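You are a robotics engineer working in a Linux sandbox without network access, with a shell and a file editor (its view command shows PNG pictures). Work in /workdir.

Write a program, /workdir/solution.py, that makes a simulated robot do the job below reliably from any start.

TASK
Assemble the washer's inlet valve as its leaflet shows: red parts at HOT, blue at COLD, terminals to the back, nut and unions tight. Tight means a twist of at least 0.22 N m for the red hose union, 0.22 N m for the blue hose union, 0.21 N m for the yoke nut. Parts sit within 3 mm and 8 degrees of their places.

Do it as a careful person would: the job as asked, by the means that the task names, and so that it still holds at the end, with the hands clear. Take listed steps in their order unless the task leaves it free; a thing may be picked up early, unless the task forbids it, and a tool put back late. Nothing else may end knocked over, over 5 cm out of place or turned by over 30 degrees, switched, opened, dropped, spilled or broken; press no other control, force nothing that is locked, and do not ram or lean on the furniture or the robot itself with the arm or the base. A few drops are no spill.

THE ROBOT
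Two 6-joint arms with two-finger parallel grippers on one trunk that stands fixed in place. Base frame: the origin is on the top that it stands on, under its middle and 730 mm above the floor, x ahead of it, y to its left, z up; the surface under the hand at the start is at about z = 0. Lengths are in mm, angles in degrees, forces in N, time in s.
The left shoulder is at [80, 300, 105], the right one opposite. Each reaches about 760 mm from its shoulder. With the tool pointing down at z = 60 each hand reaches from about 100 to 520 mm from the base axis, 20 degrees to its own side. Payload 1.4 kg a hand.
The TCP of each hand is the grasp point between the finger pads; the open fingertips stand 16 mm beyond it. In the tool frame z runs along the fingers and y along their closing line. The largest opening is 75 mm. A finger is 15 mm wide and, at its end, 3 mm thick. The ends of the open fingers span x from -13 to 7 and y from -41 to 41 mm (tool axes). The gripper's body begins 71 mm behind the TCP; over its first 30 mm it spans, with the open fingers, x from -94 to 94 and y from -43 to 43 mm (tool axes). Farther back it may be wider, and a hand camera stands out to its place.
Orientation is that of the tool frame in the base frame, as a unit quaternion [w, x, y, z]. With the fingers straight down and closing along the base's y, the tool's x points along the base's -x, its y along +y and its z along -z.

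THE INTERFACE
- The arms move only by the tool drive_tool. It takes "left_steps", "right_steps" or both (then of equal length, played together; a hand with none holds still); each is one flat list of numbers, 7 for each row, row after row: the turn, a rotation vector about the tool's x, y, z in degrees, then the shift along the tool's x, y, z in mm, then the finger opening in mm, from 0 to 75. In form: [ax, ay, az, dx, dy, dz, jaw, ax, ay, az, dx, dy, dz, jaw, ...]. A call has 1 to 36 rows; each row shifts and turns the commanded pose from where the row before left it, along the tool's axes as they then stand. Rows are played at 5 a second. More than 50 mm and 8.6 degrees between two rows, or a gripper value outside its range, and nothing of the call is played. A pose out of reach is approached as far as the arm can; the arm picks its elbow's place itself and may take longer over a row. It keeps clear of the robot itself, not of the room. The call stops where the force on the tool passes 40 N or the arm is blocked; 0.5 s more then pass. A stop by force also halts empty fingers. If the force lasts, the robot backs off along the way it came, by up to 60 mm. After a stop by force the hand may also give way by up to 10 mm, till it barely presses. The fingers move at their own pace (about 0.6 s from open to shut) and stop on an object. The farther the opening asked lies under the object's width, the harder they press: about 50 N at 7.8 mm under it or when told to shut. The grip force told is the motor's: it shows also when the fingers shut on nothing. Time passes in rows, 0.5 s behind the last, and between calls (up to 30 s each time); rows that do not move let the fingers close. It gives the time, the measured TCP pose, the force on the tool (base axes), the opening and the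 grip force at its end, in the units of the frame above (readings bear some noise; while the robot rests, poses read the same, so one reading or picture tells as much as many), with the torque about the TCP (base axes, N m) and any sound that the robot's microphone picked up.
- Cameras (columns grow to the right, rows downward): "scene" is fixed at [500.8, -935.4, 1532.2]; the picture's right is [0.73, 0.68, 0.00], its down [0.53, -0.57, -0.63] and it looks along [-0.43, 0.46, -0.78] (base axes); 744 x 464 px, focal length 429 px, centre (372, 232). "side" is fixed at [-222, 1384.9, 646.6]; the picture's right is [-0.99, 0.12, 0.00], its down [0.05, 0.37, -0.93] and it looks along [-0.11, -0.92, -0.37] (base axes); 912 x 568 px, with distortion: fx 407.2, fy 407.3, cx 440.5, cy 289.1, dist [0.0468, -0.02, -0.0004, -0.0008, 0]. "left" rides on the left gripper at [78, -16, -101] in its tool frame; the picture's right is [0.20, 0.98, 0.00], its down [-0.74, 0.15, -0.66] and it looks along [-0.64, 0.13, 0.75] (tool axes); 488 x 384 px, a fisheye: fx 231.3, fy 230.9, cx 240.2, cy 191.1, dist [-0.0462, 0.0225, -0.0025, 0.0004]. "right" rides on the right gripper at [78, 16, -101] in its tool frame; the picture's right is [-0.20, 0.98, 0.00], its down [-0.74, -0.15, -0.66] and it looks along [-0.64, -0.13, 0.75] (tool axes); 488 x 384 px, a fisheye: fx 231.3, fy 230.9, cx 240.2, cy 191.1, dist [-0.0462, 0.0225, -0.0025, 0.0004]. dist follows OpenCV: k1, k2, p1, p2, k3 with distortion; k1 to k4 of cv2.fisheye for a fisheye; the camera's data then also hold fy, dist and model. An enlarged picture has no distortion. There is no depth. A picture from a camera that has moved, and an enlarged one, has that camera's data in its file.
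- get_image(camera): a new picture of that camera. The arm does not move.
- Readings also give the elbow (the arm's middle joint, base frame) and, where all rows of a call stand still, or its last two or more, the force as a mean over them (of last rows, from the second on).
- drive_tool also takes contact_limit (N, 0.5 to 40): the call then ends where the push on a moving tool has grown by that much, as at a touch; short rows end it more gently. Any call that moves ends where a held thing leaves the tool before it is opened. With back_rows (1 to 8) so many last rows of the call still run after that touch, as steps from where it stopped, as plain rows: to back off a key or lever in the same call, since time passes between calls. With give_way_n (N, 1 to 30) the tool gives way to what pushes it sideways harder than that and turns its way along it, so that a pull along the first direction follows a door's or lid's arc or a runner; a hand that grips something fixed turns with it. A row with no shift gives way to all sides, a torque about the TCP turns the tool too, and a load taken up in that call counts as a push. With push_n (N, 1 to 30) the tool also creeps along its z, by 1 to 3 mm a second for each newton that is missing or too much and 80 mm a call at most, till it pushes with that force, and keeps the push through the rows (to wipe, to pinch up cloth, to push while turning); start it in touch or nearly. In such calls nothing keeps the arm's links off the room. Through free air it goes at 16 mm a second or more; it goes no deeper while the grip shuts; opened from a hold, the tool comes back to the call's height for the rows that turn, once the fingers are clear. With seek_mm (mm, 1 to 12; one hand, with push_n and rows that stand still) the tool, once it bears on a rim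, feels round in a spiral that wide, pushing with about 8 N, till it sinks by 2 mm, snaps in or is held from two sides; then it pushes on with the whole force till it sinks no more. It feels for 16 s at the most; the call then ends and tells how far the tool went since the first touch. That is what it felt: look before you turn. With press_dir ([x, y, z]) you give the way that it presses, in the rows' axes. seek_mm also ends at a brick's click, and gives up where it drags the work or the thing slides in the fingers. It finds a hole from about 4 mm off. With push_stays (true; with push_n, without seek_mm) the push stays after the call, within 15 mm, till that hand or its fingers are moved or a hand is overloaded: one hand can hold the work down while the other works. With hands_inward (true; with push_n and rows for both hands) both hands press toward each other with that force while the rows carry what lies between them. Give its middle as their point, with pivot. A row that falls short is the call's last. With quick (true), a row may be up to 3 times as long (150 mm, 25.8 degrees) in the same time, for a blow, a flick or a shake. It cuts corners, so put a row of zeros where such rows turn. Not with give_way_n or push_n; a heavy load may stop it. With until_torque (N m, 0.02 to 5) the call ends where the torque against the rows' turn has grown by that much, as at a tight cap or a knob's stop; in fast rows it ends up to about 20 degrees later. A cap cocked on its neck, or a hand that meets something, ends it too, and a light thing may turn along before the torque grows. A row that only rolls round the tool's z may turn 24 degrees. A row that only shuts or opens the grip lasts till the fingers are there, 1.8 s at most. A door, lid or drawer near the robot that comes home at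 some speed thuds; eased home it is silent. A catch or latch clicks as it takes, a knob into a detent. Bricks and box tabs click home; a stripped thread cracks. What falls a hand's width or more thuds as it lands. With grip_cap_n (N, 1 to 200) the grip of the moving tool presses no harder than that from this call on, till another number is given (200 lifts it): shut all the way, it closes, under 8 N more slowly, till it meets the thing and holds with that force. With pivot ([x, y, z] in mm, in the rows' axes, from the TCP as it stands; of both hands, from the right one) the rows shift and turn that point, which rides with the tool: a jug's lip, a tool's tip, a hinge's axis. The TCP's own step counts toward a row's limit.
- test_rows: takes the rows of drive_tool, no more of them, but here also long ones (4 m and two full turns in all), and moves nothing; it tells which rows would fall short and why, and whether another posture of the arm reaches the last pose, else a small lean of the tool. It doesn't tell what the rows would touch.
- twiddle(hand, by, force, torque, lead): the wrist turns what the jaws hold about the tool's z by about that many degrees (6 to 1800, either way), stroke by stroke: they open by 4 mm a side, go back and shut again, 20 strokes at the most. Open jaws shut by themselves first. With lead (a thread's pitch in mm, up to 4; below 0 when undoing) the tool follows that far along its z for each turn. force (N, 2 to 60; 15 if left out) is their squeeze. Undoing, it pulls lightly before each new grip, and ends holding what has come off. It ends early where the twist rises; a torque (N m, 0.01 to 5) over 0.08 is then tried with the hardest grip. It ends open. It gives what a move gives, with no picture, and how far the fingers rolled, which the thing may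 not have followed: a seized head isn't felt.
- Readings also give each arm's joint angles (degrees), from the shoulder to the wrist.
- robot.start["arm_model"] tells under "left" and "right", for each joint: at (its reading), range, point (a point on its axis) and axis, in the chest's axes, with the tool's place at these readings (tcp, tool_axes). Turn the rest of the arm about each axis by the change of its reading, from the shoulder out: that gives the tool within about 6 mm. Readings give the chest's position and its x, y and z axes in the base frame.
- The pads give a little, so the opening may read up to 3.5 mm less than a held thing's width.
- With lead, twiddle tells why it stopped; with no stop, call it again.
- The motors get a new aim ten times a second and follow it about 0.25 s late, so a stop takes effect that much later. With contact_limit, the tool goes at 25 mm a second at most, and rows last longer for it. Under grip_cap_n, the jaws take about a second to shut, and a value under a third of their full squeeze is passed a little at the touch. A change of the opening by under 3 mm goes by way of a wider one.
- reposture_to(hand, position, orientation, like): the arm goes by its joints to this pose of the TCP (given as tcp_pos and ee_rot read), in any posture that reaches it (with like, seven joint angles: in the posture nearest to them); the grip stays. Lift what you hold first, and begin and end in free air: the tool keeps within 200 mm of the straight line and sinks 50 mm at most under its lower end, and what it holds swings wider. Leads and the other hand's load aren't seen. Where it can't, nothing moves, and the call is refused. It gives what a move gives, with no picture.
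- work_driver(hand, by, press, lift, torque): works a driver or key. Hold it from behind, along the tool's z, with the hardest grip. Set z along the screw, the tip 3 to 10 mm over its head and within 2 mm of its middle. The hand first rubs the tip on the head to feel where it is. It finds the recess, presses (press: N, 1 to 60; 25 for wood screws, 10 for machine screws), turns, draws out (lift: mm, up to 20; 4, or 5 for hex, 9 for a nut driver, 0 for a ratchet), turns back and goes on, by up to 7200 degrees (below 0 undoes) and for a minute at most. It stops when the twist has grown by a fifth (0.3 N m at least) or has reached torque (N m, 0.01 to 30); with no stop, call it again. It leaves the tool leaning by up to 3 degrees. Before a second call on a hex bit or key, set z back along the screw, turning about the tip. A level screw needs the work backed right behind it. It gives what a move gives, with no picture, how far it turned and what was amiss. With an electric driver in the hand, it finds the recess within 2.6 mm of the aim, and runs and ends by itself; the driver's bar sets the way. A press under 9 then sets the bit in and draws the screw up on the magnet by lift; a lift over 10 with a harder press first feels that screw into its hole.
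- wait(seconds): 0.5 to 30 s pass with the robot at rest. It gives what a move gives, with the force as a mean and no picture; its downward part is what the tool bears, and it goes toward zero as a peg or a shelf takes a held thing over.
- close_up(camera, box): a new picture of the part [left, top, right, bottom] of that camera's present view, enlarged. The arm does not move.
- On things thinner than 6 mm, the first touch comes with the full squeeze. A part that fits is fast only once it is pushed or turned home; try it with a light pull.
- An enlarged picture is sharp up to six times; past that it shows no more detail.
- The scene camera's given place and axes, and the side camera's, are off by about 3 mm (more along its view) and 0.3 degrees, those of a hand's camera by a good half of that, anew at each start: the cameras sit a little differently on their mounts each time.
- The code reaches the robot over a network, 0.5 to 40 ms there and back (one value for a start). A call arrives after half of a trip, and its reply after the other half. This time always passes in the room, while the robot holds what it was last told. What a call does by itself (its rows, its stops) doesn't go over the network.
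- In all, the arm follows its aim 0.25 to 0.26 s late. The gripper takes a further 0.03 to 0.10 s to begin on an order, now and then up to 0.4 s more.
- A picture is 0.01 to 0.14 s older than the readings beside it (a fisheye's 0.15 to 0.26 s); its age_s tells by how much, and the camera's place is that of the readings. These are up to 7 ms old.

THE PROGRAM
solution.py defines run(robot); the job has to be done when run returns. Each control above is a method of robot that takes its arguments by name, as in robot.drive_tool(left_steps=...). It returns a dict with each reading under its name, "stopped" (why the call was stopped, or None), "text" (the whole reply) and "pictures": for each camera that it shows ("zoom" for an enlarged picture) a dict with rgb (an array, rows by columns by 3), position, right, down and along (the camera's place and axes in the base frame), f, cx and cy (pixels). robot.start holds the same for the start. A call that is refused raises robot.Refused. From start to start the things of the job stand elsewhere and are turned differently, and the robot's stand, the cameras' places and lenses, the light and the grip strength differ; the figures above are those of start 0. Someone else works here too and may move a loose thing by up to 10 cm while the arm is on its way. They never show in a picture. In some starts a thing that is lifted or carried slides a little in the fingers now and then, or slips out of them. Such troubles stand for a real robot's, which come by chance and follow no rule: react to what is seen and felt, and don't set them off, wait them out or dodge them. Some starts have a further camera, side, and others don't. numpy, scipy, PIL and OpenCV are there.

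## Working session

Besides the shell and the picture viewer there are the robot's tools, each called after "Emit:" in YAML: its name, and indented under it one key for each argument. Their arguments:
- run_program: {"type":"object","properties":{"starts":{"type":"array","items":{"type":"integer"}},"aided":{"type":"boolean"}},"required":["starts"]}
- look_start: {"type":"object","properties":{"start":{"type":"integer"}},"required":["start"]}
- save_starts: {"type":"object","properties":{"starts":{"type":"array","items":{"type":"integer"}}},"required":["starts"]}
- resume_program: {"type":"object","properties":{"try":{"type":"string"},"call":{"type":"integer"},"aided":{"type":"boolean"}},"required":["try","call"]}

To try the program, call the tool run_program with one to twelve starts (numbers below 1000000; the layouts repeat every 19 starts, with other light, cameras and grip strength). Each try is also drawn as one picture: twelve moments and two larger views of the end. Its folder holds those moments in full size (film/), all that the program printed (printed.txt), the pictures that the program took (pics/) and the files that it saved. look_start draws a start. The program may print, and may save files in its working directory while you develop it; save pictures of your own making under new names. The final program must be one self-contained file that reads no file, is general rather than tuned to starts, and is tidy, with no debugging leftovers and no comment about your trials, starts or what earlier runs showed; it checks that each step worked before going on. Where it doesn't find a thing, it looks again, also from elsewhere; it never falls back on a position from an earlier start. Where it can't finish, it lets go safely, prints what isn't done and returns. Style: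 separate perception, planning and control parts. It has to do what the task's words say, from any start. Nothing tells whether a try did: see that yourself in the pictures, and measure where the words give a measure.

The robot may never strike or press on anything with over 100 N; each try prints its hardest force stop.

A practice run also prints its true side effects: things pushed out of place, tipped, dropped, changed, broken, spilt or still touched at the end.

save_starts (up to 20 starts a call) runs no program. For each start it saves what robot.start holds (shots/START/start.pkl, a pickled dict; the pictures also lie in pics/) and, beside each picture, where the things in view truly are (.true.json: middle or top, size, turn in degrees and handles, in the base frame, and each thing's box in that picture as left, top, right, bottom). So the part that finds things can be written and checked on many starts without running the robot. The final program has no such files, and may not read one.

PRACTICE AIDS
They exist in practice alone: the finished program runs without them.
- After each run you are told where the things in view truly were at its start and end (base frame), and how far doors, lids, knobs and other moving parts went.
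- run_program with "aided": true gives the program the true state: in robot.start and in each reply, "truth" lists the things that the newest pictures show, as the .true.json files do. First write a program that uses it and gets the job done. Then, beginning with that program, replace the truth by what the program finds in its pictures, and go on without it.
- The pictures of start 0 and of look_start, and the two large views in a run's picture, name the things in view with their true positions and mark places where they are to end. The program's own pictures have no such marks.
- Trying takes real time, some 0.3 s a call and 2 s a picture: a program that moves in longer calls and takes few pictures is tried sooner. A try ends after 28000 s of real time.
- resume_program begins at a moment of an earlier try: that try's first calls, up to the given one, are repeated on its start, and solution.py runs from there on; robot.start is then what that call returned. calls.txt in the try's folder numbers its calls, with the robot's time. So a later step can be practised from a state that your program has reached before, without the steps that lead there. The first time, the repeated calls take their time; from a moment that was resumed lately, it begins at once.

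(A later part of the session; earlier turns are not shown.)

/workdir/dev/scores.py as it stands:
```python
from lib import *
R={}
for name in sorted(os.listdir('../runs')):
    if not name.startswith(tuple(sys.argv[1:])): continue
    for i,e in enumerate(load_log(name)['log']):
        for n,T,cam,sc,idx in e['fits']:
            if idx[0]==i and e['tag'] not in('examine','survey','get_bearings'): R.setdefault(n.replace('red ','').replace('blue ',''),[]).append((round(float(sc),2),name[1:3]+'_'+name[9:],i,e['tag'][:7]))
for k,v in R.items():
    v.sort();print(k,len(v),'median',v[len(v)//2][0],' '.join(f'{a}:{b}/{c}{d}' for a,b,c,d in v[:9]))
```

Emit:
run_program:
  starts: [26,34,22,68,21,24,39,44,46,47,51,29]
  aided: true

```text
start 26: the program ran to its end; ended at 1654 s after 1166 calls; force stops 0; side effects: none; picture: runs/039_start26/film.png
truly, at the start (base frame, mm): diaphragm middle [492.0, 388.0, 20.0], turned 32.0 degrees; plunger middle [335.0, 374.0, 26.0], turned 54.0 degrees; plunger guide middle [169.0, 201.0, 13.0], turned -103.0 degrees; red coil middle [511.0, -341.0, 29.0], turned -62.0 degrees; strainer middle [561.0, 256.0, 16.0], turned 17.0 degrees; hose washer middle [289.0, 210.0, 22.0], turned -90.0 degrees; diaphragm middle [386.0, -134.0, 20.0], turned 7.0 degrees; plunger middle [257.0, -195.0, 26.0], turned -179.0 degrees; plunger guide middle [435.0, -370.0, 35.0], turned 57.0 degrees; blue coil middle [297.0, -62.0, 29.0], turned -9.0 degrees; strainer middle [241.0, -129.0, 28.0], turned -145.0 degrees; hose washer middle [289.0, -170.0, 22.0], turned -90.0 degrees; coil yoke middle [279.0, 95.0, 22.0], turned -90.0 degrees; red hose union middle [339.0, -273.0, 35.0], turned -12.0 degrees; blue hose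 union middle [134.0, 347.0, 15.0], turned -48.0 degrees; yoke nut middle [193.0, -73.0, 9.0], turned -111.0 degrees
truly, at the end (base frame, mm): diaphragm middle [451.0, 60.0, 48.0], turned -9.0 degrees; plunger middle [450.0, 60.0, 62.0], turned 24.0 degrees; plunger guide middle [451.0, 60.0, 71.0], turned -100.0 degrees; red coil middle [459.0, 59.0, 69.0], turned -91.0 degrees; strainer middle [389.0, 65.0, 64.0], turned 5.0 degrees; hose washer middle [390.0, 65.0, 72.0], turned -117.0 degrees; diaphragm middle [450.0, -21.0, 48.0], turned 6.0 degrees; plunger guide middle [450.0, -21.0, 71.0], turned 77.0 degrees; blue coil middle [457.0, -22.0, 69.0], turned -92.0 degrees; strainer middle [389.0, -25.0, 64.0], turned -170.0 degrees; coil yoke middle [450.0, 19.0, 88.0], turned -92.0 degrees; red hose union middle [390.0, 65.0, 82.0], turned 17.0 degrees; blue hose union middle [390.0, -25.0, 82.0], turned -178.0 degrees; yoke nut middle [450.0, 20.0, 99.0], turned -82.0 degrees; dryer ball middle [282.0, -611.0, 26.0], turned -176.0 degrees; dryer ball middle [360.0, -652.0, 26.0], turned -35.0 degrees

start 34: the program ran to its end; ended at 1665 s after 1044 calls; force stops 0; side effects: none; picture: runs/039_start34/film.png
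truly, at the start (base frame, mm): diaphragm middle [204.0, 126.0, 14.0], turned -97.0 degrees; plunger middle [460.0, 434.0, 26.0], turned 77.0 degrees; plunger guide middle [591.0, 304.0, 13.0], turned -81.0 degrees; red coil middle [406.0, -179.0, 29.0], turned 161.0 degrees; strainer middle [176.0, 324.0, 8.0], turned -90.0 degrees; hose washer middle [289.0, 210.0, 22.0], turned -90.0 degrees; diaphragm middle [352.0, -265.0, 20.0], turned -79.0 degrees; plunger middle [349.0, -162.0, 26.0], turned -98.0 degrees; plunger guide middle [241.0, -110.0, 35.0], turned -25.0 degrees; blue coil middle [480.0, 181.0, 29.0], turned 17.0 degrees; strainer middle [306.0, -205.0, 28.0], turned 101.0 degrees; hose washer middle [289.0, -170.0, 22.0], turned -90.0 degrees; coil yoke middle [279.0, 95.0, 22.0], turned -90.0 degrees; red hose union middle [225.0, -253.0, 35.0], turned 45.0 degrees; blue hose union middle [195.0, 262.0, 28.0], turned -163.0 degrees; yoke nut middle [300.0, -17.0, 21.0], turned -81.0 degrees
truly, at the end (base frame, mm): diaphragm middle [451.0, 58.0, 48.0], turned -23.0 degrees; plunger middle [451.0, 58.0, 62.0], turned 49.0 degrees; plunger guide middle [451.0, 58.0, 71.0], turned 103.0 degrees; red coil middle [458.0, 57.0, 69.0], turned -92.0 degrees; strainer middle [390.0, 64.0, 64.0], turned 109.0 degrees; hose washer middle [391.0, 65.0, 72.0], turned -31.0 degrees; diaphragm middle [450.0, -21.0, 48.0], turned -2.0 degrees; plunger guide middle [450.0, -21.0, 71.0], turned -84.0 degrees; blue coil middle [457.0, -22.0, 69.0], turned -92.0 degrees; strainer middle [389.0, -25.0, 64.0], turned 119.0 degrees; coil yoke middle [450.0, 18.0, 88.0], turned -92.0 degrees; red hose union middle [390.0, 64.0, 82.0], turned 111.0 degrees; blue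 hose union middle [390.0, -26.0, 82.0], turned 50.0 degrees; yoke nut middle [450.0, 19.0, 99.0], turned -124.0 degrees; dryer ball middle [282.0, -611.0, 26.0], turned -176.0 degrees; dryer ball middle [360.0, -652.0, 26.0], turned -35.0 degrees

start 22: the program ran to its end; ended at 1596 s after 1045 calls; force stops 0; side effects: none; picture: runs/039_start22/film.png
truly, at the start (base frame, mm): diaphragm middle [520.0, 190.0, 20.0], turned -179.0 degrees; plunger middle [333.0, 254.0, 26.0], turned -38.0 degrees; plunger guide middle [175.0, 30.0, 13.0], turned -116.0 degrees; red coil middle [348.0, -261.0, 29.0], turned -90.0 degrees; strainer middle [497.0, 270.0, 28.0], turned 7.0 degrees; hose washer middle [289.0, 110.0, 22.0], turned -90.0 degrees; diaphragm middle [479.0, -476.0, 20.0], turned -22.0 degrees; plunger middle [399.0, -427.0, 26.0], turned 53.0 degrees; plunger guide middle [566.0, -380.0, 23.0], turned -11.0 degrees; blue coil middle [188.0, 213.0, 22.0], turned -157.0 degrees; strainer middle [292.0, -390.0, 28.0], turned -73.0 degrees; hose washer middle [289.0, -270.0, 22.0], turned -90.0 degrees; coil yoke middle [279.0, -5.0, 22.0], turned -90.0 degrees; red hose union middle [263.0, -447.0, 35.0], turned 141.0 degrees; blue hose union middle [195.0, 126.0, 28.0], turned 56.0 degrees; yoke nut middle [239.0, -137.0, 21.0], turned 177.0 degrees
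truly, at the end (base frame, mm): diaphragm middle [450.0, -40.0, 48.0], turned 160.0 degrees; plunger middle [450.0, -39.0, 62.0], turned -1.0 degrees; plunger guide middle [451.0, -39.0, 71.0], turned 81.0 degrees; red coil middle [458.0, -39.0, 69.0], turned -91.0 degrees; strainer middle [390.0, -35.0, 64.0], turned -40.0 degrees; hose washer middle [390.0, -35.0, 72.0], turned -94.0 degrees; plunger guide middle [449.0, -120.0, 71.0], turned 1.0 degrees; blue coil middle [456.0, -120.0, 69.0], turned -91.0 degrees; strainer middle [389.0, -125.0, 64.0], turned -9.0 degrees; coil yoke middle [450.0, -80.0, 88.0], turned -92.0 degrees; red hose union middle [390.0, -35.0, 82.0], turned -91.0 degrees; blue hose union middle [390.0, -125.0, 82.0], turned -24.0 degrees; yoke nut middle [450.0, -80.0, 99.0], turned 60.0 degrees; dryer ball middle [282.0, -711.0, 26.0], turned -176.0 degrees; inlet valve board middle [379.0, -80.0, 12.0], turned -90.0 degrees; valve body middle [423.0, -80.0, 60.0], turned -90.0 degrees

start 68: the program ran to its end; ended at 1516 s after 994 calls; force stops 0; side effects: none; picture: runs/039_start68/film.png
truly, at the start (base frame, mm): diaphragm middle [566.0, 356.0, 11.0], turned 37.0 degrees; plunger middle [239.0, 364.0, 26.0], turned 73.0 degrees; plunger guide middle [344.0, 293.0, 35.0], turned -94.0 degrees; red coil middle [341.0, -330.0, 29.0], turned 46.0 degrees; strainer middle [506.0, 191.0, 28.0], turned -23.0 degrees; hose washer middle [289.0, 210.0, 22.0], turned -90.0 degrees; diaphragm middle [232.0, -331.0, 20.0], turned 23.0 degrees; plunger guide middle [528.0, -231.0, 35.0], turned 144.0 degrees; blue coil middle [415.0, 197.0, 29.0], turned -95.0 degrees; strainer middle [396.0, -157.0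, 28.0], turned 73.0 degrees; hose washer middle [289.0, -170.0, 22.0], turned -90.0 degrees; coil yoke middle [279.0, 95.0, 22.0], turned -90.0 degrees; red hose union middle [441.0, -260.0, 35.0], turned -111.0 degrees; blue hose union middle [365.0, 384.0, 35.0], turned -150.0 degrees; yoke nut middle [287.0, -4.0, 21.0], turned -78.0 degrees; valve body middle [422.0, 20.0, 60.0], turned -90.0 degrees
truly, at the end (base frame, mm): diaphragm middle [451.0, 60.0, 48.0], turned -118.0 degrees; plunger middle [451.0, 59.0, 62.0], turned -15.0 degrees; plunger guide middle [451.0, 59.0, 71.0], turned -112.0 degrees; red coil middle [459.0, 59.0, 69.0], turned -91.0 degrees; strainer middle [390.0, 64.0, 64.0], turned -39.0 degrees; hose washer middle [390.0, 65.0, 72.0], turned -31.0 degrees; diaphragm middle [450.0, -20.0, 48.0], turned 55.0 degrees; plunger guide middle [451.0, -21.0, 71.0], turned 160.0 degrees; blue coil middle [458.0, -22.0, 69.0], turned -90.0 degrees; strainer middle [390.0, -25.0, 64.0], turned 97.0 degrees; hose washer middle [390.0, -26.0, 72.0], turned -137.0 degrees; coil yoke middle [451.0, 19.0, 88.0], turned -90.0 degrees; red hose union middle [390.0, 65.0, 82.0], turned -21.0 degrees; blue hose union middle [390.0, -25.0, 82.0], turned -173.0 degrees; yoke nut middle [450.0, 20.0, 99.0], turned -127.0 degrees; dryer ball middle [282.0, -611.0, 26.0], turned -176.0 degrees

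start 21: the program ran to its end; ended at 1499 s after 984 calls; force stops 0; side effects: none; picture: runs/039_start21/film.png
truly, at the start (base frame, mm): diaphragm middle [501.0, 227.0, 20.0], turned -56.0 degrees; plunger middle [441.0, 174.0, 26.0], turned 0.0 degrees; plunger guide middle [222.0, 223.0, 35.0], turned -136.0 degrees; red coil middle [185.0, 11.0, 17.0], turned -123.0 degrees; strainer middle [250.0, 349.0, 28.0], turned -170.0 degrees; hose washer middle [289.0, 210.0, 22.0], turned -90.0 degrees; diaphragm middle [377.0, -372.0, 20.0], turned -69.0 degrees; plunger middle [519.0, -195.0, 26.0], turned 110.0 degrees; plunger guide middle [294.0, -359.0, 35.0], turned -114.0 degrees; blue coil middle [469.0, 357.0, 29.0], turned -80.0 degrees; strainer middle [271.0, -122.0, 28.0], turned -62.0 degrees; hose washer middle [289.0, -170.0, 22.0], turned -90.0 degrees; coil yoke middle [279.0, 95.0, 22.0], turned -90.0 degrees; red hose union middle [235.0, -236.0, 35.0], turned -109.0 degrees; blue hose union middle [311.0, 264.0, 35.0], turned 127.0 degrees; yoke nut middle [204.0, -130.0, 13.0], turned 58.0 degrees
truly, at the end (base frame, mm): diaphragm middle [451.0, 59.0, 48.0], turned -42.0 degrees; plunger middle [451.0, 59.0, 62.0], turned 1.0 degrees; plunger guide middle [451.0, 59.0, 71.0], turned 178.0 degrees; red coil middle [459.0, 59.0, 69.0], turned -92.0 degrees; strainer middle [391.0, 65.0, 64.0], turned 116.0 degrees; hose washer middle [391.0, 65.0, 72.0], turned -27.0 degrees; plunger middle [450.0, -21.0, 62.0], turned 113.0 degrees; plunger guide middle [450.0, -22.0, 71.0], turned -37.0 degrees; blue coil middle [457.0, -22.0, 69.0], turned -91.0 degrees; strainer middle [390.0, -25.0, 64.0], turned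 -51.0 degrees; coil yoke middle [451.0, 19.0, 88.0], turned -91.0 degrees; red hose union middle [390.0, 65.0, 82.0], turned -8.0 degrees; blue hose union middle [390.0, -25.0, 82.0], turned 87.0 degrees; yoke nut middle [450.0, 20.0, 99.0], turned 102.0 degrees; dryer ball middle [282.0, -611.0, 26.0], turned -176.0 degrees; dryer ball middle [360.0, -652.0, 26.0], turned -35.0 degrees

start 24: the program ran to its end; ended at 1637 s after 1166 calls; force stops 0; side effects: none; picture: runs/039_start24/film.png
truly, at the start (base frame, mm): diaphragm middle [172.0, 203.0, 20.0], turned 45.0 degrees; plunger middle [312.0, 455.0, 26.0], turned 177.0 degrees; plunger guide middle [295.0, 287.0, 35.0], turned -127.0 degrees; red coil middle [521.0, -253.0, 17.0], turned 119.0 degrees; strainer middle [481.0, 439.0, 28.0], turned -52.0 degrees; hose washer middle [239.0, 260.0, 22.0], turned -90.0 degrees; diaphragm middle [141.0, -66.0, 8.0], turned -53.0 degrees; plunger middle [409.0, -207.0, 26.0], turned -38.0 degrees; plunger guide middle [396.0, -265.0, 35.0], turned -112.0 degrees; blue coil middle [262.0, 408.0, 29.0], turned -84.0 degrees; strainer middle [173.0, 100.0, 28.0], turned -62.0 degrees; coil yoke middle [229.0, 145.0, 22.0], turned -90.0 degrees; red hose union middle [192.0, -209.0, 35.0], turned -175.0 degrees; blue hose union middle [341.0, 395.0, 35.0], turned -61.0 degrees; yoke nut middle [244.0, 30.0, 21.0], turned -151.0 degrees; valve body middle [372.0, 70.0, 60.0], turned -90.0 degrees
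truly, at the end (base frame, mm): plunger middle [400.0, 109.0, 62.0], turned 133.0 degrees; plunger guide middle [401.0, 109.0, 71.0], turned -174.0 degrees; red coil middle [409.0, 109.0, 69.0], turned -90.0 degrees; strainer middle [340.0, 115.0, 64.0], turned -93.0 degrees; hose washer middle [339.0, 114.0, 72.0], turned -151.0 degrees; diaphragm middle [399.0, 29.0, 48.0], turned -41.0 degrees; plunger guide middle [399.0, 29.0, 71.0], turned -67.0 degrees; blue coil middle [407.0, 28.0, 69.0], turned -90.0 degrees; strainer middle [339.0, 24.0, 64.0], turned -33.0 degrees; coil yoke middle [400.0, 69.0, 88.0], turned -92.0 degrees; red hose union middle [339.0, 114.0, 82.0], turned -118.0 degrees; blue hose union middle [339.0, 24.0, 82.0], turned -107.0 degrees; yoke nut middle [399.0, 69.0, 99.0], turned -175.0 degrees; dryer ball middle [232.0, -561.0, 26.0], turned -176.0 degrees; dryer ball middle [310.0, -602.0, 26.0], turned -35.0 degrees; dryer ball middle [237.0, -647.0, 26.0], turned 137.0 degrees

start 39: the program ran to its end; ended at 1517 s after 960 calls; force stops 0; side effects: none; picture: runs/039_start39/film.png
truly, at the start (base frame, mm): diaphragm middle [287.0, 49.0, 20.0], turned -128.0 degrees; plunger middle [293.0, 351.0, 26.0], turned -92.0 degrees; plunger guide middle [536.0, 514.0, 35.0], turned -179.0 degrees; red coil middle [566.0, -268.0, 23.0], turned 170.0 degrees; strainer middle [450.0, 397.0, 28.0], turned -19.0 degrees; hose washer middle [289.0, 310.0, 22.0], turned -90.0 degrees; diaphragm middle [465.0, -274.0, 20.0], turned -36.0 degrees; plunger guide middle [328.0, -236.0, 35.0], turned 107.0 degrees; blue coil middle [359.0, 333.0, 29.0], turned -117.0 degrees; strainer middle [204.0, -113.0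, 16.0], turned -177.0 degrees; hose washer middle [289.0, -70.0, 22.0], turned -90.0 degrees; coil yoke middle [279.0, 195.0, 22.0], turned -90.0 degrees; red hose union middle [389.0, -214.0, 35.0], turned 124.0 degrees; blue hose union middle [312.0, 432.0, 35.0], turned -26.0 degrees; yoke nut middle [215.0, 38.0, 21.0], turned -76.0 degrees; valve body middle [422.0, 120.0, 60.0], turned -90.0 degrees
truly, at the end (base frame, mm): diaphragm middle [450.0, 160.0, 48.0], turned 112.0 degrees; plunger middle [450.0, 159.0, 62.0], turned -122.0 degrees; plunger guide middle [451.0, 160.0, 71.0], turned 152.0 degrees; red coil middle [459.0, 159.0, 69.0], turned -91.0 degrees; strainer middle [389.0, 165.0, 64.0], turned -67.0 degrees; hose washer middle [390.0, 165.0, 72.0], turned 60.0 degrees; diaphragm middle [449.0, 80.0, 48.0], turned 1.0 degrees; plunger guide middle [449.0, 81.0, 71.0], turned -171.0 degrees; blue coil middle [456.0, 81.0, 69.0], turned -91.0 degrees; strainer middle [389.0, 75.0, 64.0], turned -133.0 degrees; coil yoke middle [450.0, 120.0, 88.0], turned -91.0 degrees; red hose union middle [389.0, 165.0, 82.0], turned -49.0 degrees; blue hose union middle [389.0, 75.0, 82.0], turned -17.0 degrees; yoke nut middle [449.0, 120.0, 99.0], turned -60.0 degrees; dryer ball middle [282.0, -511.0, 26.0], turned -176.0 degrees; dryer ball middle [360.0, -552.0, 26.0], turned -35.0 degrees

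start 44: the program ran to its end; ended at 1376 s after 901 calls; force stops 0; side effects: none; picture: runs/039_start44/film.png
truly, at the start (base frame, mm): diaphragm middle [205.0, 246.0, 14.0], turned 64.0 degrees; plunger middle [441.0, 331.0, 26.0], turned 127.0 degrees; plunger guide middle [451.0, 261.0, 35.0], turned -179.0 degrees; red coil middle [247.0, -336.0, 29.0], turned 169.0 degrees; strainer middle [350.0, 174.0, 28.0], turned 21.0 degrees; hose washer middle [289.0, 110.0, 22.0], turned -90.0 degrees; diaphragm middle [377.0, -310.0, 20.0], turned -88.0 degrees; plunger middle [236.0, -214.0, 26.0], turned -145.0 degrees; plunger guide middle [577.0, -337.0, 23.0], turned 26.0 degrees; blue coil middle [559.0, 250.0, 26.0], turned 63.0 degrees; strainer middle [218.0, -143.0, 28.0], turned 98.0 degrees; hose washer middle [289.0, -270.0, 22.0], turned -90.0 degrees; coil yoke middle [279.0, -5.0, 22.0], turned -90.0 degrees; red hose union middle [351.0, -399.0, 35.0], turned 172.0 degrees; blue hose union middle [192.0, 128.0, 23.0], turned -130.0 degrees; yoke nut middle [277.0, -185.0, 21.0], turned 91.0 degrees
truly, at the end (base frame, mm): diaphragm middle [450.0, -40.0, 48.0], turned -99.0 degrees; plunger middle [450.0, -40.0, 62.0], turned 104.0 degrees; plunger guide middle [450.0, -40.0, 71.0], turned 131.0 degrees; red coil middle [458.0, -40.0, 69.0], turned -92.0 degrees; strainer middle [389.0, -35.0, 64.0], turned 2.0 degrees; hose washer middle [389.0, -35.0, 72.0], turned -64.0 degrees; diaphragm middle [450.0, -120.0, 48.0], turned -58.0 degrees; plunger middle [449.0, -120.0, 62.0], turned -119.0 degrees; plunger guide middle [450.0, -120.0, 71.0], turned 1.0 degrees; blue coil middle [458.0, -120.0, 69.0],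 turned -92.0 degrees; strainer middle [389.0, -125.0, 64.0], turned 105.0 degrees; hose washer middle [389.0, -125.0, 72.0], turned -43.0 degrees; coil yoke middle [450.0, -79.0, 88.0], turned -90.0 degrees; red hose union middle [389.0, -35.0, 82.0], turned -141.0 degrees; blue hose union middle [389.0, -125.0, 82.0], turned 168.0 degrees; yoke nut middle [449.0, -80.0, 99.0], turned 3.0 degrees

start 46: the program ran to its end; ended at 1665 s after 1183 calls; force stops 0; side effects: none; picture: runs/039_start46/film.png
truly, at the start (base frame, mm): diaphragm middle [231.0, 232.0, 20.0], turned 20.0 degrees; plunger middle [424.0, 328.0, 26.0], turned 61.0 degrees; plunger guide middle [426.0, 393.0, 35.0], turned -24.0 degrees; red coil middle [400.0, -315.0, 29.0], turned -104.0 degrees; strainer middle [234.0, 325.0, 28.0], turned -31.0 degrees; hose washer middle [289.0, 210.0, 22.0], turned -90.0 degrees; diaphragm middle [409.0, -128.0, 20.0], turned 103.0 degrees; plunger middle [315.0, -115.0, 26.0], turned -43.0 degrees; plunger guide middle [533.0, -235.0, 35.0], turned -97.0 degrees; blue coil middle [181.0, 60.0, 20.0], turned 126.0 degrees; strainer middle [224.0, -280.0, 28.0], turned 134.0 degrees; hose washer middle [289.0, -170.0, 22.0], turned -90.0 degrees; coil yoke middle [279.0, 95.0, 22.0], turned -90.0 degrees; red hose union middle [296.0, -333.0, 35.0], turned 86.0 degrees; blue hose union middle [390.0, 269.0, 35.0], turned -15.0 degrees; yoke nut middle [201.0, -167.0, 14.0], turned -86.0 degrees
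truly, at the end (base frame, mm): diaphragm middle [451.0, 60.0, 48.0], turned 87.0 degrees; plunger middle [451.0, 60.0, 62.0], turned 51.0 degrees; plunger guide middle [451.0, 61.0, 71.0], turned -47.0 degrees; red coil middle [459.0, 61.0, 69.0], turned -91.0 degrees; strainer middle [391.0, 66.0, 64.0], turned -103.0 degrees; hose washer middle [391.0, 66.0, 72.0], turned -103.0 degrees; diaphragm middle [451.0, -20.0, 48.0], turned 150.0 degrees; plunger guide middle [451.0, -20.0, 71.0], turned -93.0 degrees; blue coil middle [459.0, -21.0, 69.0], turned -89.0 degrees; coil yoke middle [451.0, 20.0, 88.0], turned -90.0 degrees; red hose union middle [391.0, 65.0, 82.0], turned -139.0 degrees; blue hose union middle [390.0, -25.0, 82.0], turned 59.0 degrees; yoke nut middle [451.0, 20.0, 99.0], turned 163.0 degrees; dryer ball middle [282.0, -611.0, 26.0], turned -176.0 degrees; dryer ball middle [360.0, -652.0, 26.0], turned -35.0 degrees; dryer ball middle [287.0, -697.0, 26.0], turned 137.0 degrees

start 47: the program ran to its end; ended at 1763 s after 1228 calls; force stops 0; side effects: none; picture: runs/039_start47/film.png
truly, at the start (base frame, mm): diaphragm middle [438.0, 274.0, 20.0], turned 12.0 degrees; plunger middle [428.0, 183.0, 26.0], turned -5.0 degrees; plunger guide middle [595.0, 300.0, 13.0], turned 113.0 degrees; red coil middle [191.0, 44.0, 23.0], turned 127.0 degrees; strainer middle [400.0, 164.0, 28.0], turned -169.0 degrees; hose washer middle [289.0, 210.0, 22.0], turned -90.0 degrees; diaphragm middle [335.0, -205.0, 20.0], turned -84.0 degrees; plunger middle [249.0, -300.0, 26.0], turned -118.0 degrees; plunger guide middle [572.0, -228.0, 23.0], turned 137.0 degrees; blue coil middle [253.0, 366.0, 29.0], turned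 -91.0 degrees; strainer middle [428.0, -306.0, 28.0], turned 144.0 degrees; hose washer middle [289.0, -170.0, 22.0], turned -90.0 degrees; coil yoke middle [279.0, 95.0, 22.0], turned -90.0 degrees; red hose union middle [355.0, -338.0, 35.0], turned 10.0 degrees; blue hose union middle [194.0, 233.0, 28.0], turned -42.0 degrees; yoke nut middle [198.0, -106.0, 9.0], turned 121.0 degrees
truly, at the end (base frame, mm): diaphragm middle [451.0, 61.0, 48.0], turned -10.0 degrees; plunger middle [451.0, 61.0, 62.0], turned -28.0 degrees; plunger guide middle [451.0, 60.0, 71.0], turned 131.0 degrees; red coil middle [460.0, 60.0, 69.0], turned -93.0 degrees; strainer middle [391.0, 66.0, 64.0], turned -172.0 degrees; hose washer middle [390.0, 66.0, 72.0], turned -31.0 degrees; diaphragm middle [450.0, -19.0, 48.0], turned 80.0 degrees; plunger middle [449.0, -19.0, 62.0], turned -58.0 degrees; plunger guide middle [450.0, -19.0, 71.0], turned 147.0 degrees; blue coil middle [457.0, -19.0, 69.0], turned -92.0 degrees; strainer middle [390.0, -24.0, 64.0], turned -172.0 degrees; coil yoke middle [451.0, 20.0, 88.0], turned -92.0 degrees; red hose union middle [390.0, 66.0, 82.0], turned 151.0 degrees; blue hose union middle [390.0, -24.0, 82.0], turned -114.0 degrees; yoke nut middle [450.0, 21.0, 99.0], turned -91.0 degrees; dryer ball middle [282.0, -611.0, 26.0], turned -176.0 degrees

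start 51: the program ran to its end; ended at 1477 s after 1015 calls; force stops 0; side effects: none; picture: runs/039_start51/film.png
truly, at the start (base frame, mm): diaphragm middle [506.0, 321.0, 20.0], turned 96.0 degrees; plunger middle [245.0, -50.0, 26.0], turned 96.0 degrees; plunger guide middle [246.0, 267.0, 35.0], turned -129.0 degrees; red coil middle [568.0, -382.0, 23.0], turned 31.0 degrees; hose washer middle [289.0, 110.0, 22.0], turned -90.0 degrees; diaphragm middle [387.0, -248.0, 20.0], turned 165.0 degrees; plunger middle [356.0, -339.0, 26.0], turned -52.0 degrees; plunger guide middle [300.0, -223.0, 35.0], turned 175.0 degrees; blue coil middle [390.0, 299.0, 29.0], turned -52.0 degrees; strainer middle [459.0, -438.0, 28.0], turned 124.0 degrees; hose washer middle [289.0, -270.0, 22.0], turned -90.0 degrees; coil yoke middle [279.0, -5.0, 22.0], turned -90.0 degrees; red hose union middle [363.0, -443.0, 35.0], turned -112.0 degrees; blue hose union middle [220.0, 176.0, 35.0], turned -18.0 degrees; yoke nut middle [204.0, -234.0, 13.0], turned -91.0 degrees; valve body middle [422.0, -80.0, 60.0], turned -90.0 degrees
truly, at the end (base frame, mm): diaphragm middle [451.0, -40.0, 48.0], turned 18.0 degrees; plunger middle [451.0, -40.0, 62.0], turned 82.0 degrees; plunger guide middle [451.0, -40.0, 71.0], turned -115.0 degrees; red coil middle [459.0, -40.0, 69.0], turned -92.0 degrees; hose washer middle [390.0, -34.0, 72.0], turned -80.0 degrees; diaphragm middle [450.0, -120.0, 48.0], turned 163.0 degrees; plunger guide middle [451.0, -120.0, 71.0], turned 160.0 degrees; blue coil middle [458.0, -120.0, 69.0], turned -91.0 degrees; strainer middle [390.0, -124.0, 64.0], turned 167.0 degrees; hose washer middle [390.0, -124.0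, 72.0], turned -50.0 degrees; coil yoke middle [451.0, -80.0, 88.0], turned -90.0 degrees; red hose union middle [390.0, -35.0, 82.0], turned -17.0 degrees; blue hose union middle [390.0, -125.0, 82.0], turned -17.0 degrees; yoke nut middle [450.0, -80.0, 99.0], turned -59.0 degrees; dryer ball middle [282.0, -711.0, 26.0], turned -176.0 degrees; inlet valve board middle [380.0, -80.0, 12.0], turned -90.0 degrees

start 29: the program ran to its end; ended at 1579 s after 1030 calls; force stops 0; side effects: none; picture: runs/039_start29/film.png
truly, at the start (base frame, mm): diaphragm middle [517.0, 352.0, 11.0], turned -39.0 degrees; plunger middle [286.0, 262.0, 26.0], turned -26.0 degrees; plunger guide middle [140.0, 154.0, 23.0], turned -137.0 degrees; red coil middle [266.0, -349.0, 29.0], turned -90.0 degrees; strainer middle [236.0, 278.0, 28.0], turned 158.0 degrees; diaphragm middle [282.0, -187.0, 20.0], turned 159.0 degrees; plunger middle [463.0, -198.0, 26.0], turned 134.0 degrees; plunger guide middle [208.0, -278.0, 35.0], turned 23.0 degrees; blue coil middle [406.0, 300.0, 29.0], turned -63.0 degrees; strainer middle [476.0, -164.0, 28.0], turned -52.0 degrees; hose washer middle [239.0, -220.0, 22.0], turned -90.0 degrees; coil yoke middle [229.0, 45.0, 22.0], turned -90.0 degrees; red hose union middle [329.0, -385.0, 35.0], turned -176.0 degrees; blue hose union middle [412.0, 198.0, 35.0], turned 36.0 degrees; yoke nut middle [209.0, -160.0, 21.0], turned 106.0 degrees; valve body middle [372.0, -30.0, 60.0], turned -90.0 degrees
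truly, at the end (base frame, mm): diaphragm middle [401.0, 10.0, 48.0], turned 28.0 degrees; plunger middle [400.0, 10.0, 62.0], turned 21.0 degrees; plunger guide middle [401.0, 10.0, 71.0], turned 107.0 degrees; red coil middle [410.0, 10.0, 69.0], turned -92.0 degrees; strainer middle [340.0, 15.0, 64.0], turned 88.0 degrees; diaphragm middle [400.0, -70.0, 48.0], turned -37.0 degrees; plunger guide middle [400.0, -70.0, 71.0], turned 52.0 degrees; blue coil middle [408.0, -70.0, 69.0], turned -91.0 degrees; strainer middle [340.0, -74.0, 64.0], turned 7.0 degrees; coil yoke middle [401.0, -30.0, 88.0], turned -92.0 degrees; red hose union middle [340.0, 15.0, 82.0], turned -24.0 degrees; blue hose union middle [340.0, -75.0, 82.0], turned -23.0 degrees; yoke nut middle [400.0, -30.0, 99.0], turned 135.0 degrees; dryer ball middle [232.0, -661.0, 26.0], turned -176.0 degrees; dryer ball middle [310.0, -702.0, 26.0], turned -35.0 degrees; dryer ball middle [237.0, -747.0, 26.0], turned 137.0 degrees
```

```bash
cd /workdir; for d in runs/039_*; do echo "# $d"; grep -v "^ \|^==" $d/out.txt | cut -c1-120; grep "NO ROUTE" $d/out.txt | cut -c1-150; awk '/^== yoke nut/,/^== strainer at HOT/' $d/out.txt | grep -A1 "^   skew" | sed -e 's/ call.*//' -e 's/TRUE \[(.[a-z ]*., \[[^]]*\], /T/' -e 's/, [0-9]*, \[.*//' | grep -v '^--' | tr -s ' \n' ' '; echo; done
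```

```text
# runs/039_start21
diaphragm at HOT: the grip failed
yoke nut: the grip on the blue coil failed
The valve is assembled.
end call 984 t 1498.7 real 2485 cpu 252 pics 297 MB 294
 skew blue coil 0.6 T-89.0 skew red coil 0.2 T-90.0 skew blue coil -16.7 T-107.0 skew red coil 0.1 T-90.0 skew blue coil -17.4 T-108.0 skew blue coil 0.2 T-90.0 
# runs/039_start22
plunger guide at HOT: the grip failed
yoke: it slipped out of the fingers
The valve is assembled.
end call 1045 t 1595.6 real 2637 cpu 268 pics 336 MB 300
 skew red coil -2.0 T-92.0 skew red coil -11.6 T-101.0 skew red coil 0.4 T-90.0 skew blue coil -6.4 T-97.0 skew blue coil 0.3 T-90.0 
# runs/039_start24
coil at HOT: it slipped out of the fingers
yoke nut: stopped in row 2 (left hand): the held thing left the tool; the commanded pose is now the measured one
washer at COLD: a move is out of reach
The valve is assembled.
end call 1166 t 1637.2 real 2560 cpu 244 pics 457 MB 525
 skew red coil 0.4 T-90.0 skew red coil 6.7 T-83.0 skew red coil 6.3 T-84.0 skew red coil 0.8 T-90.0 skew blue coil 1.1 T-90.0 
# runs/039_start26
coil at HOT: it does not sit in its place
hose union at COLD: there is no way to take it
hose union at COLD: there is no way to take it
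The valve is assembled.
end call 1166 t 1653.7 real 2585 cpu 241 pics 414 MB 358
 skew red coil -0.2 T-90.0 skew red coil 6.4 T-83.0 skew red coil -0.2 T-90.0 skew blue coil -0.6 T-91.0 
# runs/039_start29
diaphragm at HOT: there is no clear way
strainer at HOT: it is not where it was
The valve is assembled.
end call 1030 t 1579.0 real 2664 cpu 262 pics 345 MB 299
   NO ROUTE left [-39.  -8.  92.  69.   6. -84.] [-11.  57.  30.  86. -29. 113.] call 128 t 167.2 real 401 cpu 63 pics 87 MB 285
 skew red coil -0.8 T-91.0 skew red coil -10.9 T-101.0 skew red coil -0.7 T-91.0 skew blue coil 0.8 T-89.0 
# runs/039_start34
The valve is assembled.
end call 1044 t 1665.3 real 2650 cpu 287 pics 316 MB 287
 skew red coil 0.4 T-90.0 skew red coil -18.0 T-108.0 skew red coil -0.7 T-91.0 skew blue coil -0.8 T-90.0 
# runs/039_start39
The valve is assembled.
end call 960 t 1516.5 real 2515 cpu 299 pics 328 MB 552
 skew blue coil 1.1 T-89.0 skew red coil 6.2 T-83.0 skew red coil 0.2 T-90.0 skew blue coil -11.4 T-101.0 skew blue coil 0.0 T-90.0 
# runs/039_start44
yoke nut: a move is out of reach
The valve is assembled.
end call 901 t 1375.6 real 2313 cpu 243 pics 303 MB 294
 skew blue coil -0.3 T-91.0 skew red coil -1.2 T-91.0 skew blue coil -0.9 T-91.0 
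# runs/039_start46
yoke nut: a move is out of reach
yoke nut: it is not in the hand as it should be
washer at HOT: it does not go in
The valve is assembled.
end call 1183 t 1664.6 real 2747 cpu 270 pics 350 MB 295
 skew red coil -1.3 T-91.0 skew red coil -1.6 T-91.0 skew blue coil 0.3 T-90.0 skew red coil -1.5 T-91.0 skew blue coil 0.3 T-90.0 
# runs/039_start47
hose union at COLD: it is not where it was
The valve is assembled.
end call 1228 t 1763.3 real 2756 cpu 269 pics 386 MB 303
 skew red coil 0.6 T-89.0 skew red coil 11.1 T-79.0 skew red coil 0.1 T-90.0 skew blue coil -0.4 T-90.0 
# runs/039_start51
washer at HOT: it does not go in
The valve is assembled.
end call 1015 t 1476.7 real 2374 cpu 218 pics 322 MB 294
 skew blue coil -0.4 T-90.0 skew red coil -1.1 T-91.0 skew blue coil 6.5 T-83.0 skew blue coil -0.2 T-90.0 
# runs/039_start68
plunger guide at COLD: it is not where it was
The valve is assembled.
end call 994 t 1516.0 real 2541 cpu 278 pics 327 MB 290
 skew blue coil 1.2 T-89.0 skew red coil -0.4 T-90.0 skew blue coil 6.4 T-84.0 skew blue coil 0.6 T-89.0 
```

```bash
cd /workdir/dev && export OMP_NUM_THREADS=1 OPENBLAS_NUM_THREADS=1; python3 scores.py 039; grep -h "stopped:" ../runs/039_*/out.txt | grep -v touch | sed 's/.*stopped: //' | cut -c1-70 | sed 's/[0-9.]\+/N/g' | sort | uniq -c | sort -rn | head; grep -h "drive_tool" ../runs/039_*/out.txt | sed 's/.*drive_tool //' | cut -c1-110 | sed 's/[-0-9.]\+/N/g' | sort | uniq -c | sort -rn | head -20
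```

```text
diaphragm 192 median 0.75 0.52:39_68/90confirm 0.53:39_24/93insert 0.55:39_68/91pick 0.57:39_51/76pick 0.59:39_21/77pick 0.59:39_22/80pick 0.59:39_24/89check_l 0.59:39_51/81insert 0.59:39_68/95check_l
plunger 172 median 0.73 0.53:39_22/138check_b 0.56:39_44/112confirm 0.59:39_26/131check_b 0.6:39_44/122install 0.61:39_51/95check_l 0.62:39_21/106insert 0.62:39_24/115insert 0.62:39_46/130insert 0.63:39_21/85confirm
plunger guide 216 median 0.74 0.51:39_22/132check_l 0.52:39_22/131pick 0.54:39_22/146insert 0.6:39_47/133confirm 0.63:39_44/147insert 0.64:39_22/130confirm 0.64:39_22/140insert 0.64:39_47/134pick 0.64:39_47/140pick
coil 237 median 0.7 0.51:39_34/155check_l 0.53:39_21/173square_ 0.53:39_29/214square_ 0.54:39_24/151check_l 0.55:39_22/215square_ 0.56:39_22/172insert 0.56:39_39/204square_ 0.56:39_46/174insert 0.56:39_47/171insert
coil yoke 76 median 0.72 0.53:39_68/201insert 0.57:39_47/193insert 0.59:39_21/167insert 0.59:39_47/195insert 0.6:39_51/173insert 0.61:39_22/203insert 0.61:39_26/170insert 0.61:39_34/187insert 0.62:39_22/205insert
valve 122 median 0.47 0.37:39_22/211square_ 0.37:39_22/215square_ 0.38:39_68/211square_ 0.39:39_22/220square_ 0.4:39_39/208square_ 0.4:39_46/234screw 0.41:39_21/212screw 0.41:39_22/250install 0.41:39_44/215screw
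yoke nut 181 median 0.71 0.34:39_46/201check_l 0.43:39_29/245install 0.46:39_21/193pick 0.51:39_21/194check_l 0.52:39_47/245install 0.56:39_34/206check_l 0.57:39_26/188pick 0.57:39_34/226install 0.57:39_68/238screw
strainer 176 median 0.65 0.41:39_26/213check_l 0.43:39_44/239install 0.44:39_34/231check_l 0.45:39_34/230pick 0.49:39_22/269install 0.49:39_47/282check_b 0.52:39_39/270check_b 0.53:39_46/305check_b 0.53:39_51/236install
hose washer 220 median 0.84 0.49:39_26/249insert 0.57:39_21/241insert 0.59:39_24/401insert 0.59:39_34/303check_b 0.6:39_39/274insert 0.61:39_26/256check_b 0.62:39_22/294insert 0.63:39_68/287insert 0.64:39_21/261check_b
hose union 245 median 0.67 0.46:39_47/377insert 0.51:39_47/383screw 0.52:39_47/375insert 0.53:39_47/371check_l 0.54:39_34/296pick 0.54:39_47/300screw 0.54:39_47/379screw 0.54:39_47/381screw 0.55:39_22/320install
     27 stopped in row N (right hand): the torque grew by the amount asked; th
     24 stopped in row N (left hand): the torque grew by the amount asked; the
      9 stopped in row N (right hand): the torque grew by the amount asked; t
      7 stopped in row N (left hand): the torque grew by the amount asked; th
      2 stopped in row N (right hand): the held thing left the tool; the comma
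      1 stopped in row N (left hand): the held thing left the tool; the comman
      5 left hand out of reach, approached as far as the arm can: row N (row N: the arm would meet the robot's body; s
      3 right hand out of reach, approached as far as the arm can: row N (row N: the arm can't take that pose from thi
      2 left hand out of reach, approached as far as the arm can: row N (row N: the arm can't take that pose from this
```

```bash
cd /workdir && ctx(){ echo "### $1 $2"; grep -m${4:-1} -B$3 "$2" runs/039_start$1/out.txt | grep -v anchor | cut -c1-175; }; ctx 21 "HOT: the grip failed" 9; ctx 21 "blue coil failed" 9; ctx 22 "HOT: the grip failed" 9; ctx 24 "yoke nut: stopped" 9; ctx 24 "washer at COLD: a move" 8; ctx 44 "yoke nut: a move" 7;  ctx 46 "yoke nut: a move" 7; ctx 46 "not in the hand" 12
```

```text
### 21 HOT: the grip failed
    recognise 58 [ 302. -374.   22.] ('plunger guide', array([ 300.3, -354.2,   12.4]), 0, 0.75) 1.0s
   survey done; missing [] 17 call 96 t 126.3 real 333 cpu 48 pics 62 MB 284
== diaphragm at HOT call 96 t 126.3 real 333 cpu 48 pics 62 MB 284
   plan left final at [497. 237.  12.] tilt 0 lean 10 stroke 0.0 [-19.  35.  80.  61. -10. 100.] [ -23.   38.   69.   70.   10. -100.]
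    recognise 62 [497. 237.  20.] ('diaphragm', array([495.7, 237.2,  12.6]), 0, 0.89) 0.6s
   plan left final at [496. 237.  13.] tilt 0 lean 10 stroke 0.0 [-19.  35.  81.  60. -11. 100.] [ -23.   38.   69.   70.   10. -100.]
    fit pick diaphragm [63] 0.83 [-0.04  1.28 -0.13  0.22 -0.04 -0.4 ]
     line pick [ 0.03 -0.28 -0.84  0.04  0.32  0.16] F [-0.9 -0.9  0.8] M [-0.06  0.04  0.04] w 44.8 ff 0.1
     shut F [-0.4 -0.5  0.8] M [ 0.01 -0.04  0.02] w 24.5 ff 26.4
diaphragm at HOT: the grip failed
### 21 blue coil failed
    TRUE [('blue coil', [457.0, -24.0, 69.0], -107.0, 0, [52.0, 87.0])]
    fit square_up valve [182] 0.46 [ 0.49 -1.    0.24 -0.04 -0.07 -0.36]
     line square_up [ 0.56 -2.   -0.59  0.   -0.26 -0.13] F [4.1 2.1 0.8] M [-0.07  0.04  0.  ] w 55.6 ff 0.1
     line square_up [ 1.37  0.64  1.72  0.28 -0.53  0.15] F [-3.9 -2.1  0.2] M [-0.03  0.01 -0.04] w 55.6 ff 0.0
     line square_up [ 0.89  0.93  0.39  0.14 -0.18  0.16] F [1.  2.1 0.7] M [-0.03 -0.05  0.01] w 55.6 ff 0.0
     line square_up [-1.24 -0.63 -2.25 -0.23  0.27  0.18] F [-0.7 -0.7 -1.1] M [-0.02 -0.03  0.  ] w 55.6 ff 0.2
     shut F [0.1 0.3 0. ] M [-0.04 -0.05  0.  ] w 44.4 ff 10.9
yoke nut: the grip on the blue coil failed
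### 22 HOT: the grip failed
    TRUE [('plunger', [450.0, -40.0, 62.0], -26.0, 0, [48.0, 76.0]), ('plunger', [449.0, -119.0, 62.0], 81.0, 0, [48.0, 76.0])]
== plunger guide at HOT call 236 t 296.2 real 580 cpu 85 pics 122 MB 290
   plan left staging at [196.  29.  16.] tilt 98 lean 110 stroke 0 [-54.  20. 108.  59.  12. -48.] [-29.  22. 103.  56.  14. -84.]
    recognise 122 [174.  30.  13.] ('plunger guide', array([195.7,  27.9,  15.9]), 98, 0.67) 0.5s
    recognise 123 [218.  24.  22.] None 15.5s
   plan left staging at [196.  28.  16.] tilt 98 lean 110 stroke 0 [-54.  20. 108.  60.  12. -49.] [-29.  21. 103.  56.  14. -85.]
    fit pick plunger guide [124] 0.72 [-0.57 -0.81 -0.1   0.41  0.6  -0.22]
     line pick [-0.34 -0.18 -0.75  0.13  0.02  0.07] F [-0.6  3.4 -0.6] M [0.   0.   0.02] w 50.5 ff 0.0
     shut F [ 0.6 -0.3  0.3] M [ 0.    0.03 -0.02] w 28.3 ff 27.5
plunger guide at HOT: the grip failed
### 24 yoke nut: stopped
    fit square_up red coil [189, 188] 0.7 [ 1.89 -1.21  0.51 -0.58  0.02  6.72]
   skew red coil 6.7 call 432 t 557.5 real 951 cpu 124 pics 190 MB 525
    TRUE [('red coil', [408.0, 110.0, 69.0], -83.0, 0, [52.0, 87.0])]
     line square_up [ 0.07 -1.08  1.85 -0.09 -0.09  0.07] F [0.9 0.5 1.1] M [-0.01  0.07  0.02] w 55.7 ff 0.0
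     line square_up [ 0.28 -0.57 -0.14 -0.09 -0.09  0.07] F [-0.1  0.   1.4] M [-0.01  0.09  0.02] w 55.7 ff 0.0
      [440] stopped: stopped in row 2 (left hand): the held thing left the tool; the commanded pose is now the measured one
yoke nut: stopped in row 2 (left hand): the held thing left the tool; the commanded pose is now the measured one
### 24 washer at COLD: a move
    gauge 12.4 [1.03 0.83] 0.7
     line insert [ 0.64  1.15  1.13  0.34 -0.58  0.1 ] F [-1.6 -1.1 -0.9] M [0.01 0.   0.04] w 25.2 ff 6.8
     line insert [-0.08 -0.35  0.71  0.1   0.05 -0.15] F [-1.8 -1.5 -0.9] M [-0.01 -0.03 -0.03] w 25.2 ff 6.6
     line insert [-0.25  0.53  1.15 -0.06  0.11  0.09] F [ 0.1 -0.3  2.1] M [ 0.02  0.01 -0.02] w 25.2 ff 4.6
    fit insert hose washer [401, 400] 0.59 [-0.5  -0.22  1.73 12.79 -9.11  1.88]
    gauge 5.6 [-0.19 -0.28] 15.6
washer at COLD: a move is out of reach
### 44 yoke nut: a move
    fit square_up blue coil [187, 186] 0.66 [ 0.15 -0.01  0.08  0.34 -0.1   0.16]
   skew blue coil -0.3 call 436 t 612.3 real 1082 cpu 168 pics 188 MB 285
    TRUE [('blue coil', [458.0, -120.0, 69.0], -91.0, 0, [52.0, 87.0])]
     line square_up [ 0.12  0.32  0.95 -0.2   0.07 -0.1 ] F [ 1.5 -0.5  1.6] M [-0.07  0.02  0.  ] w 55.7 ff 0.0
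     shut F [-3.6 -0.9 -0.2] M [ 0.02 -0.07  0.02] w 38.0 ff 10.1
yoke nut: a move is out of reach
### 46 yoke nut: a move
   skew red coil -1.3 call 403 t 530.6 real 983 cpu 151 pics 188 MB 289
    TRUE [('red coil', [457.0, 62.0, 69.0], -91.0, 0, [52.0, 87.0])]
     line square_up [0.11 1.59 0.04 0.04 0.01 0.28] F [ 1.7 -0.8  0.2] M [-0.03  0.01 -0.02] w 55.9 ff 0.0
     line square_up [-0.3   0.67  0.24  0.05 -0.    0.2 ] F [-1.5  0.9 -0.3] M [-0.03  0.03 -0.01] w 55.9 ff 0.0
     shut F [ 1.1  0.4 -0.3] M [-0.04  0.    0.  ] w 37.9 ff 10.3
yoke nut: a move is out of reach
### 46 not in the hand
   plan right staging at [270. -38.  26.] tilt 91 lean 50 stroke 60 [ 43. -12. 148.  -0. -14.  22.] [ 72.  35.  92.  61.  32. -76.]
   plan right staging at [270. -38.  26.] tilt 91 lean 50 stroke 60 [ 43. -12. 148.  -0. -14.  22.] [ 72.  35.  92.  61.  32. -76.]
    recognise 199 [263. -43.  26.] ('yoke nut', array([269.8, -38. ,  26.2]), 89, 0.73) 0.8s
   plan right staging at [270. -38.  26.] tilt 89 lean 50 stroke 60 [ 43. -11. 146.   2. -14.  23.] [ 72.  35.  92.  61.  32. -76.]
    fit pick yoke nut [200] 0.83 [-1.34 -0.57 -0.03  0.83  0.12  0.66]
     line pick [ 1.57 -0.05  0.5  -0.61 -0.02 -0.38] F [-0.7 -0.9  2.8] M [-0.09  0.05  0.  ] w 32.2 ff 0.1
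     line pick [ 1.95  0.84  0.55  0.11 -0.64 -0.27] F [2.1 0.5 2.1] M [-0.06  0.02 -0.01] w 32.2 ff 0.0
     line pick [ 0.77  1.19  0.74  0.74 -0.2   0.32] F [-1.4 -0.7 -0.3] M [ 0.03 -0.07  0.02] w 32.2 ff 0.0
     line pick [-0.9   1.72  0.64  0.36 -0.04  0.28] F [ 1.   0.4 -0.6] M [ 0.01  0.01 -0.02] w 32.2 ff 0.0
     line pick [-0.5   1.2   0.44  0.13  0.14 -0.  ] F [-0.2 -0.6  0.4] M [ 0.04 -0.03  0.03] w 32.2 ff 0.1
     shut F [-0.8 -0.7 -0.3] M [ 0.04 -0.04  0.  ] w 26.4 ff 41.9
    fit check_load yoke nut [201] 0.34 [ 0.45  0.89  0.09 -3.11 -4.6   0.65]
yoke nut: it is not in the hand as it should be
```

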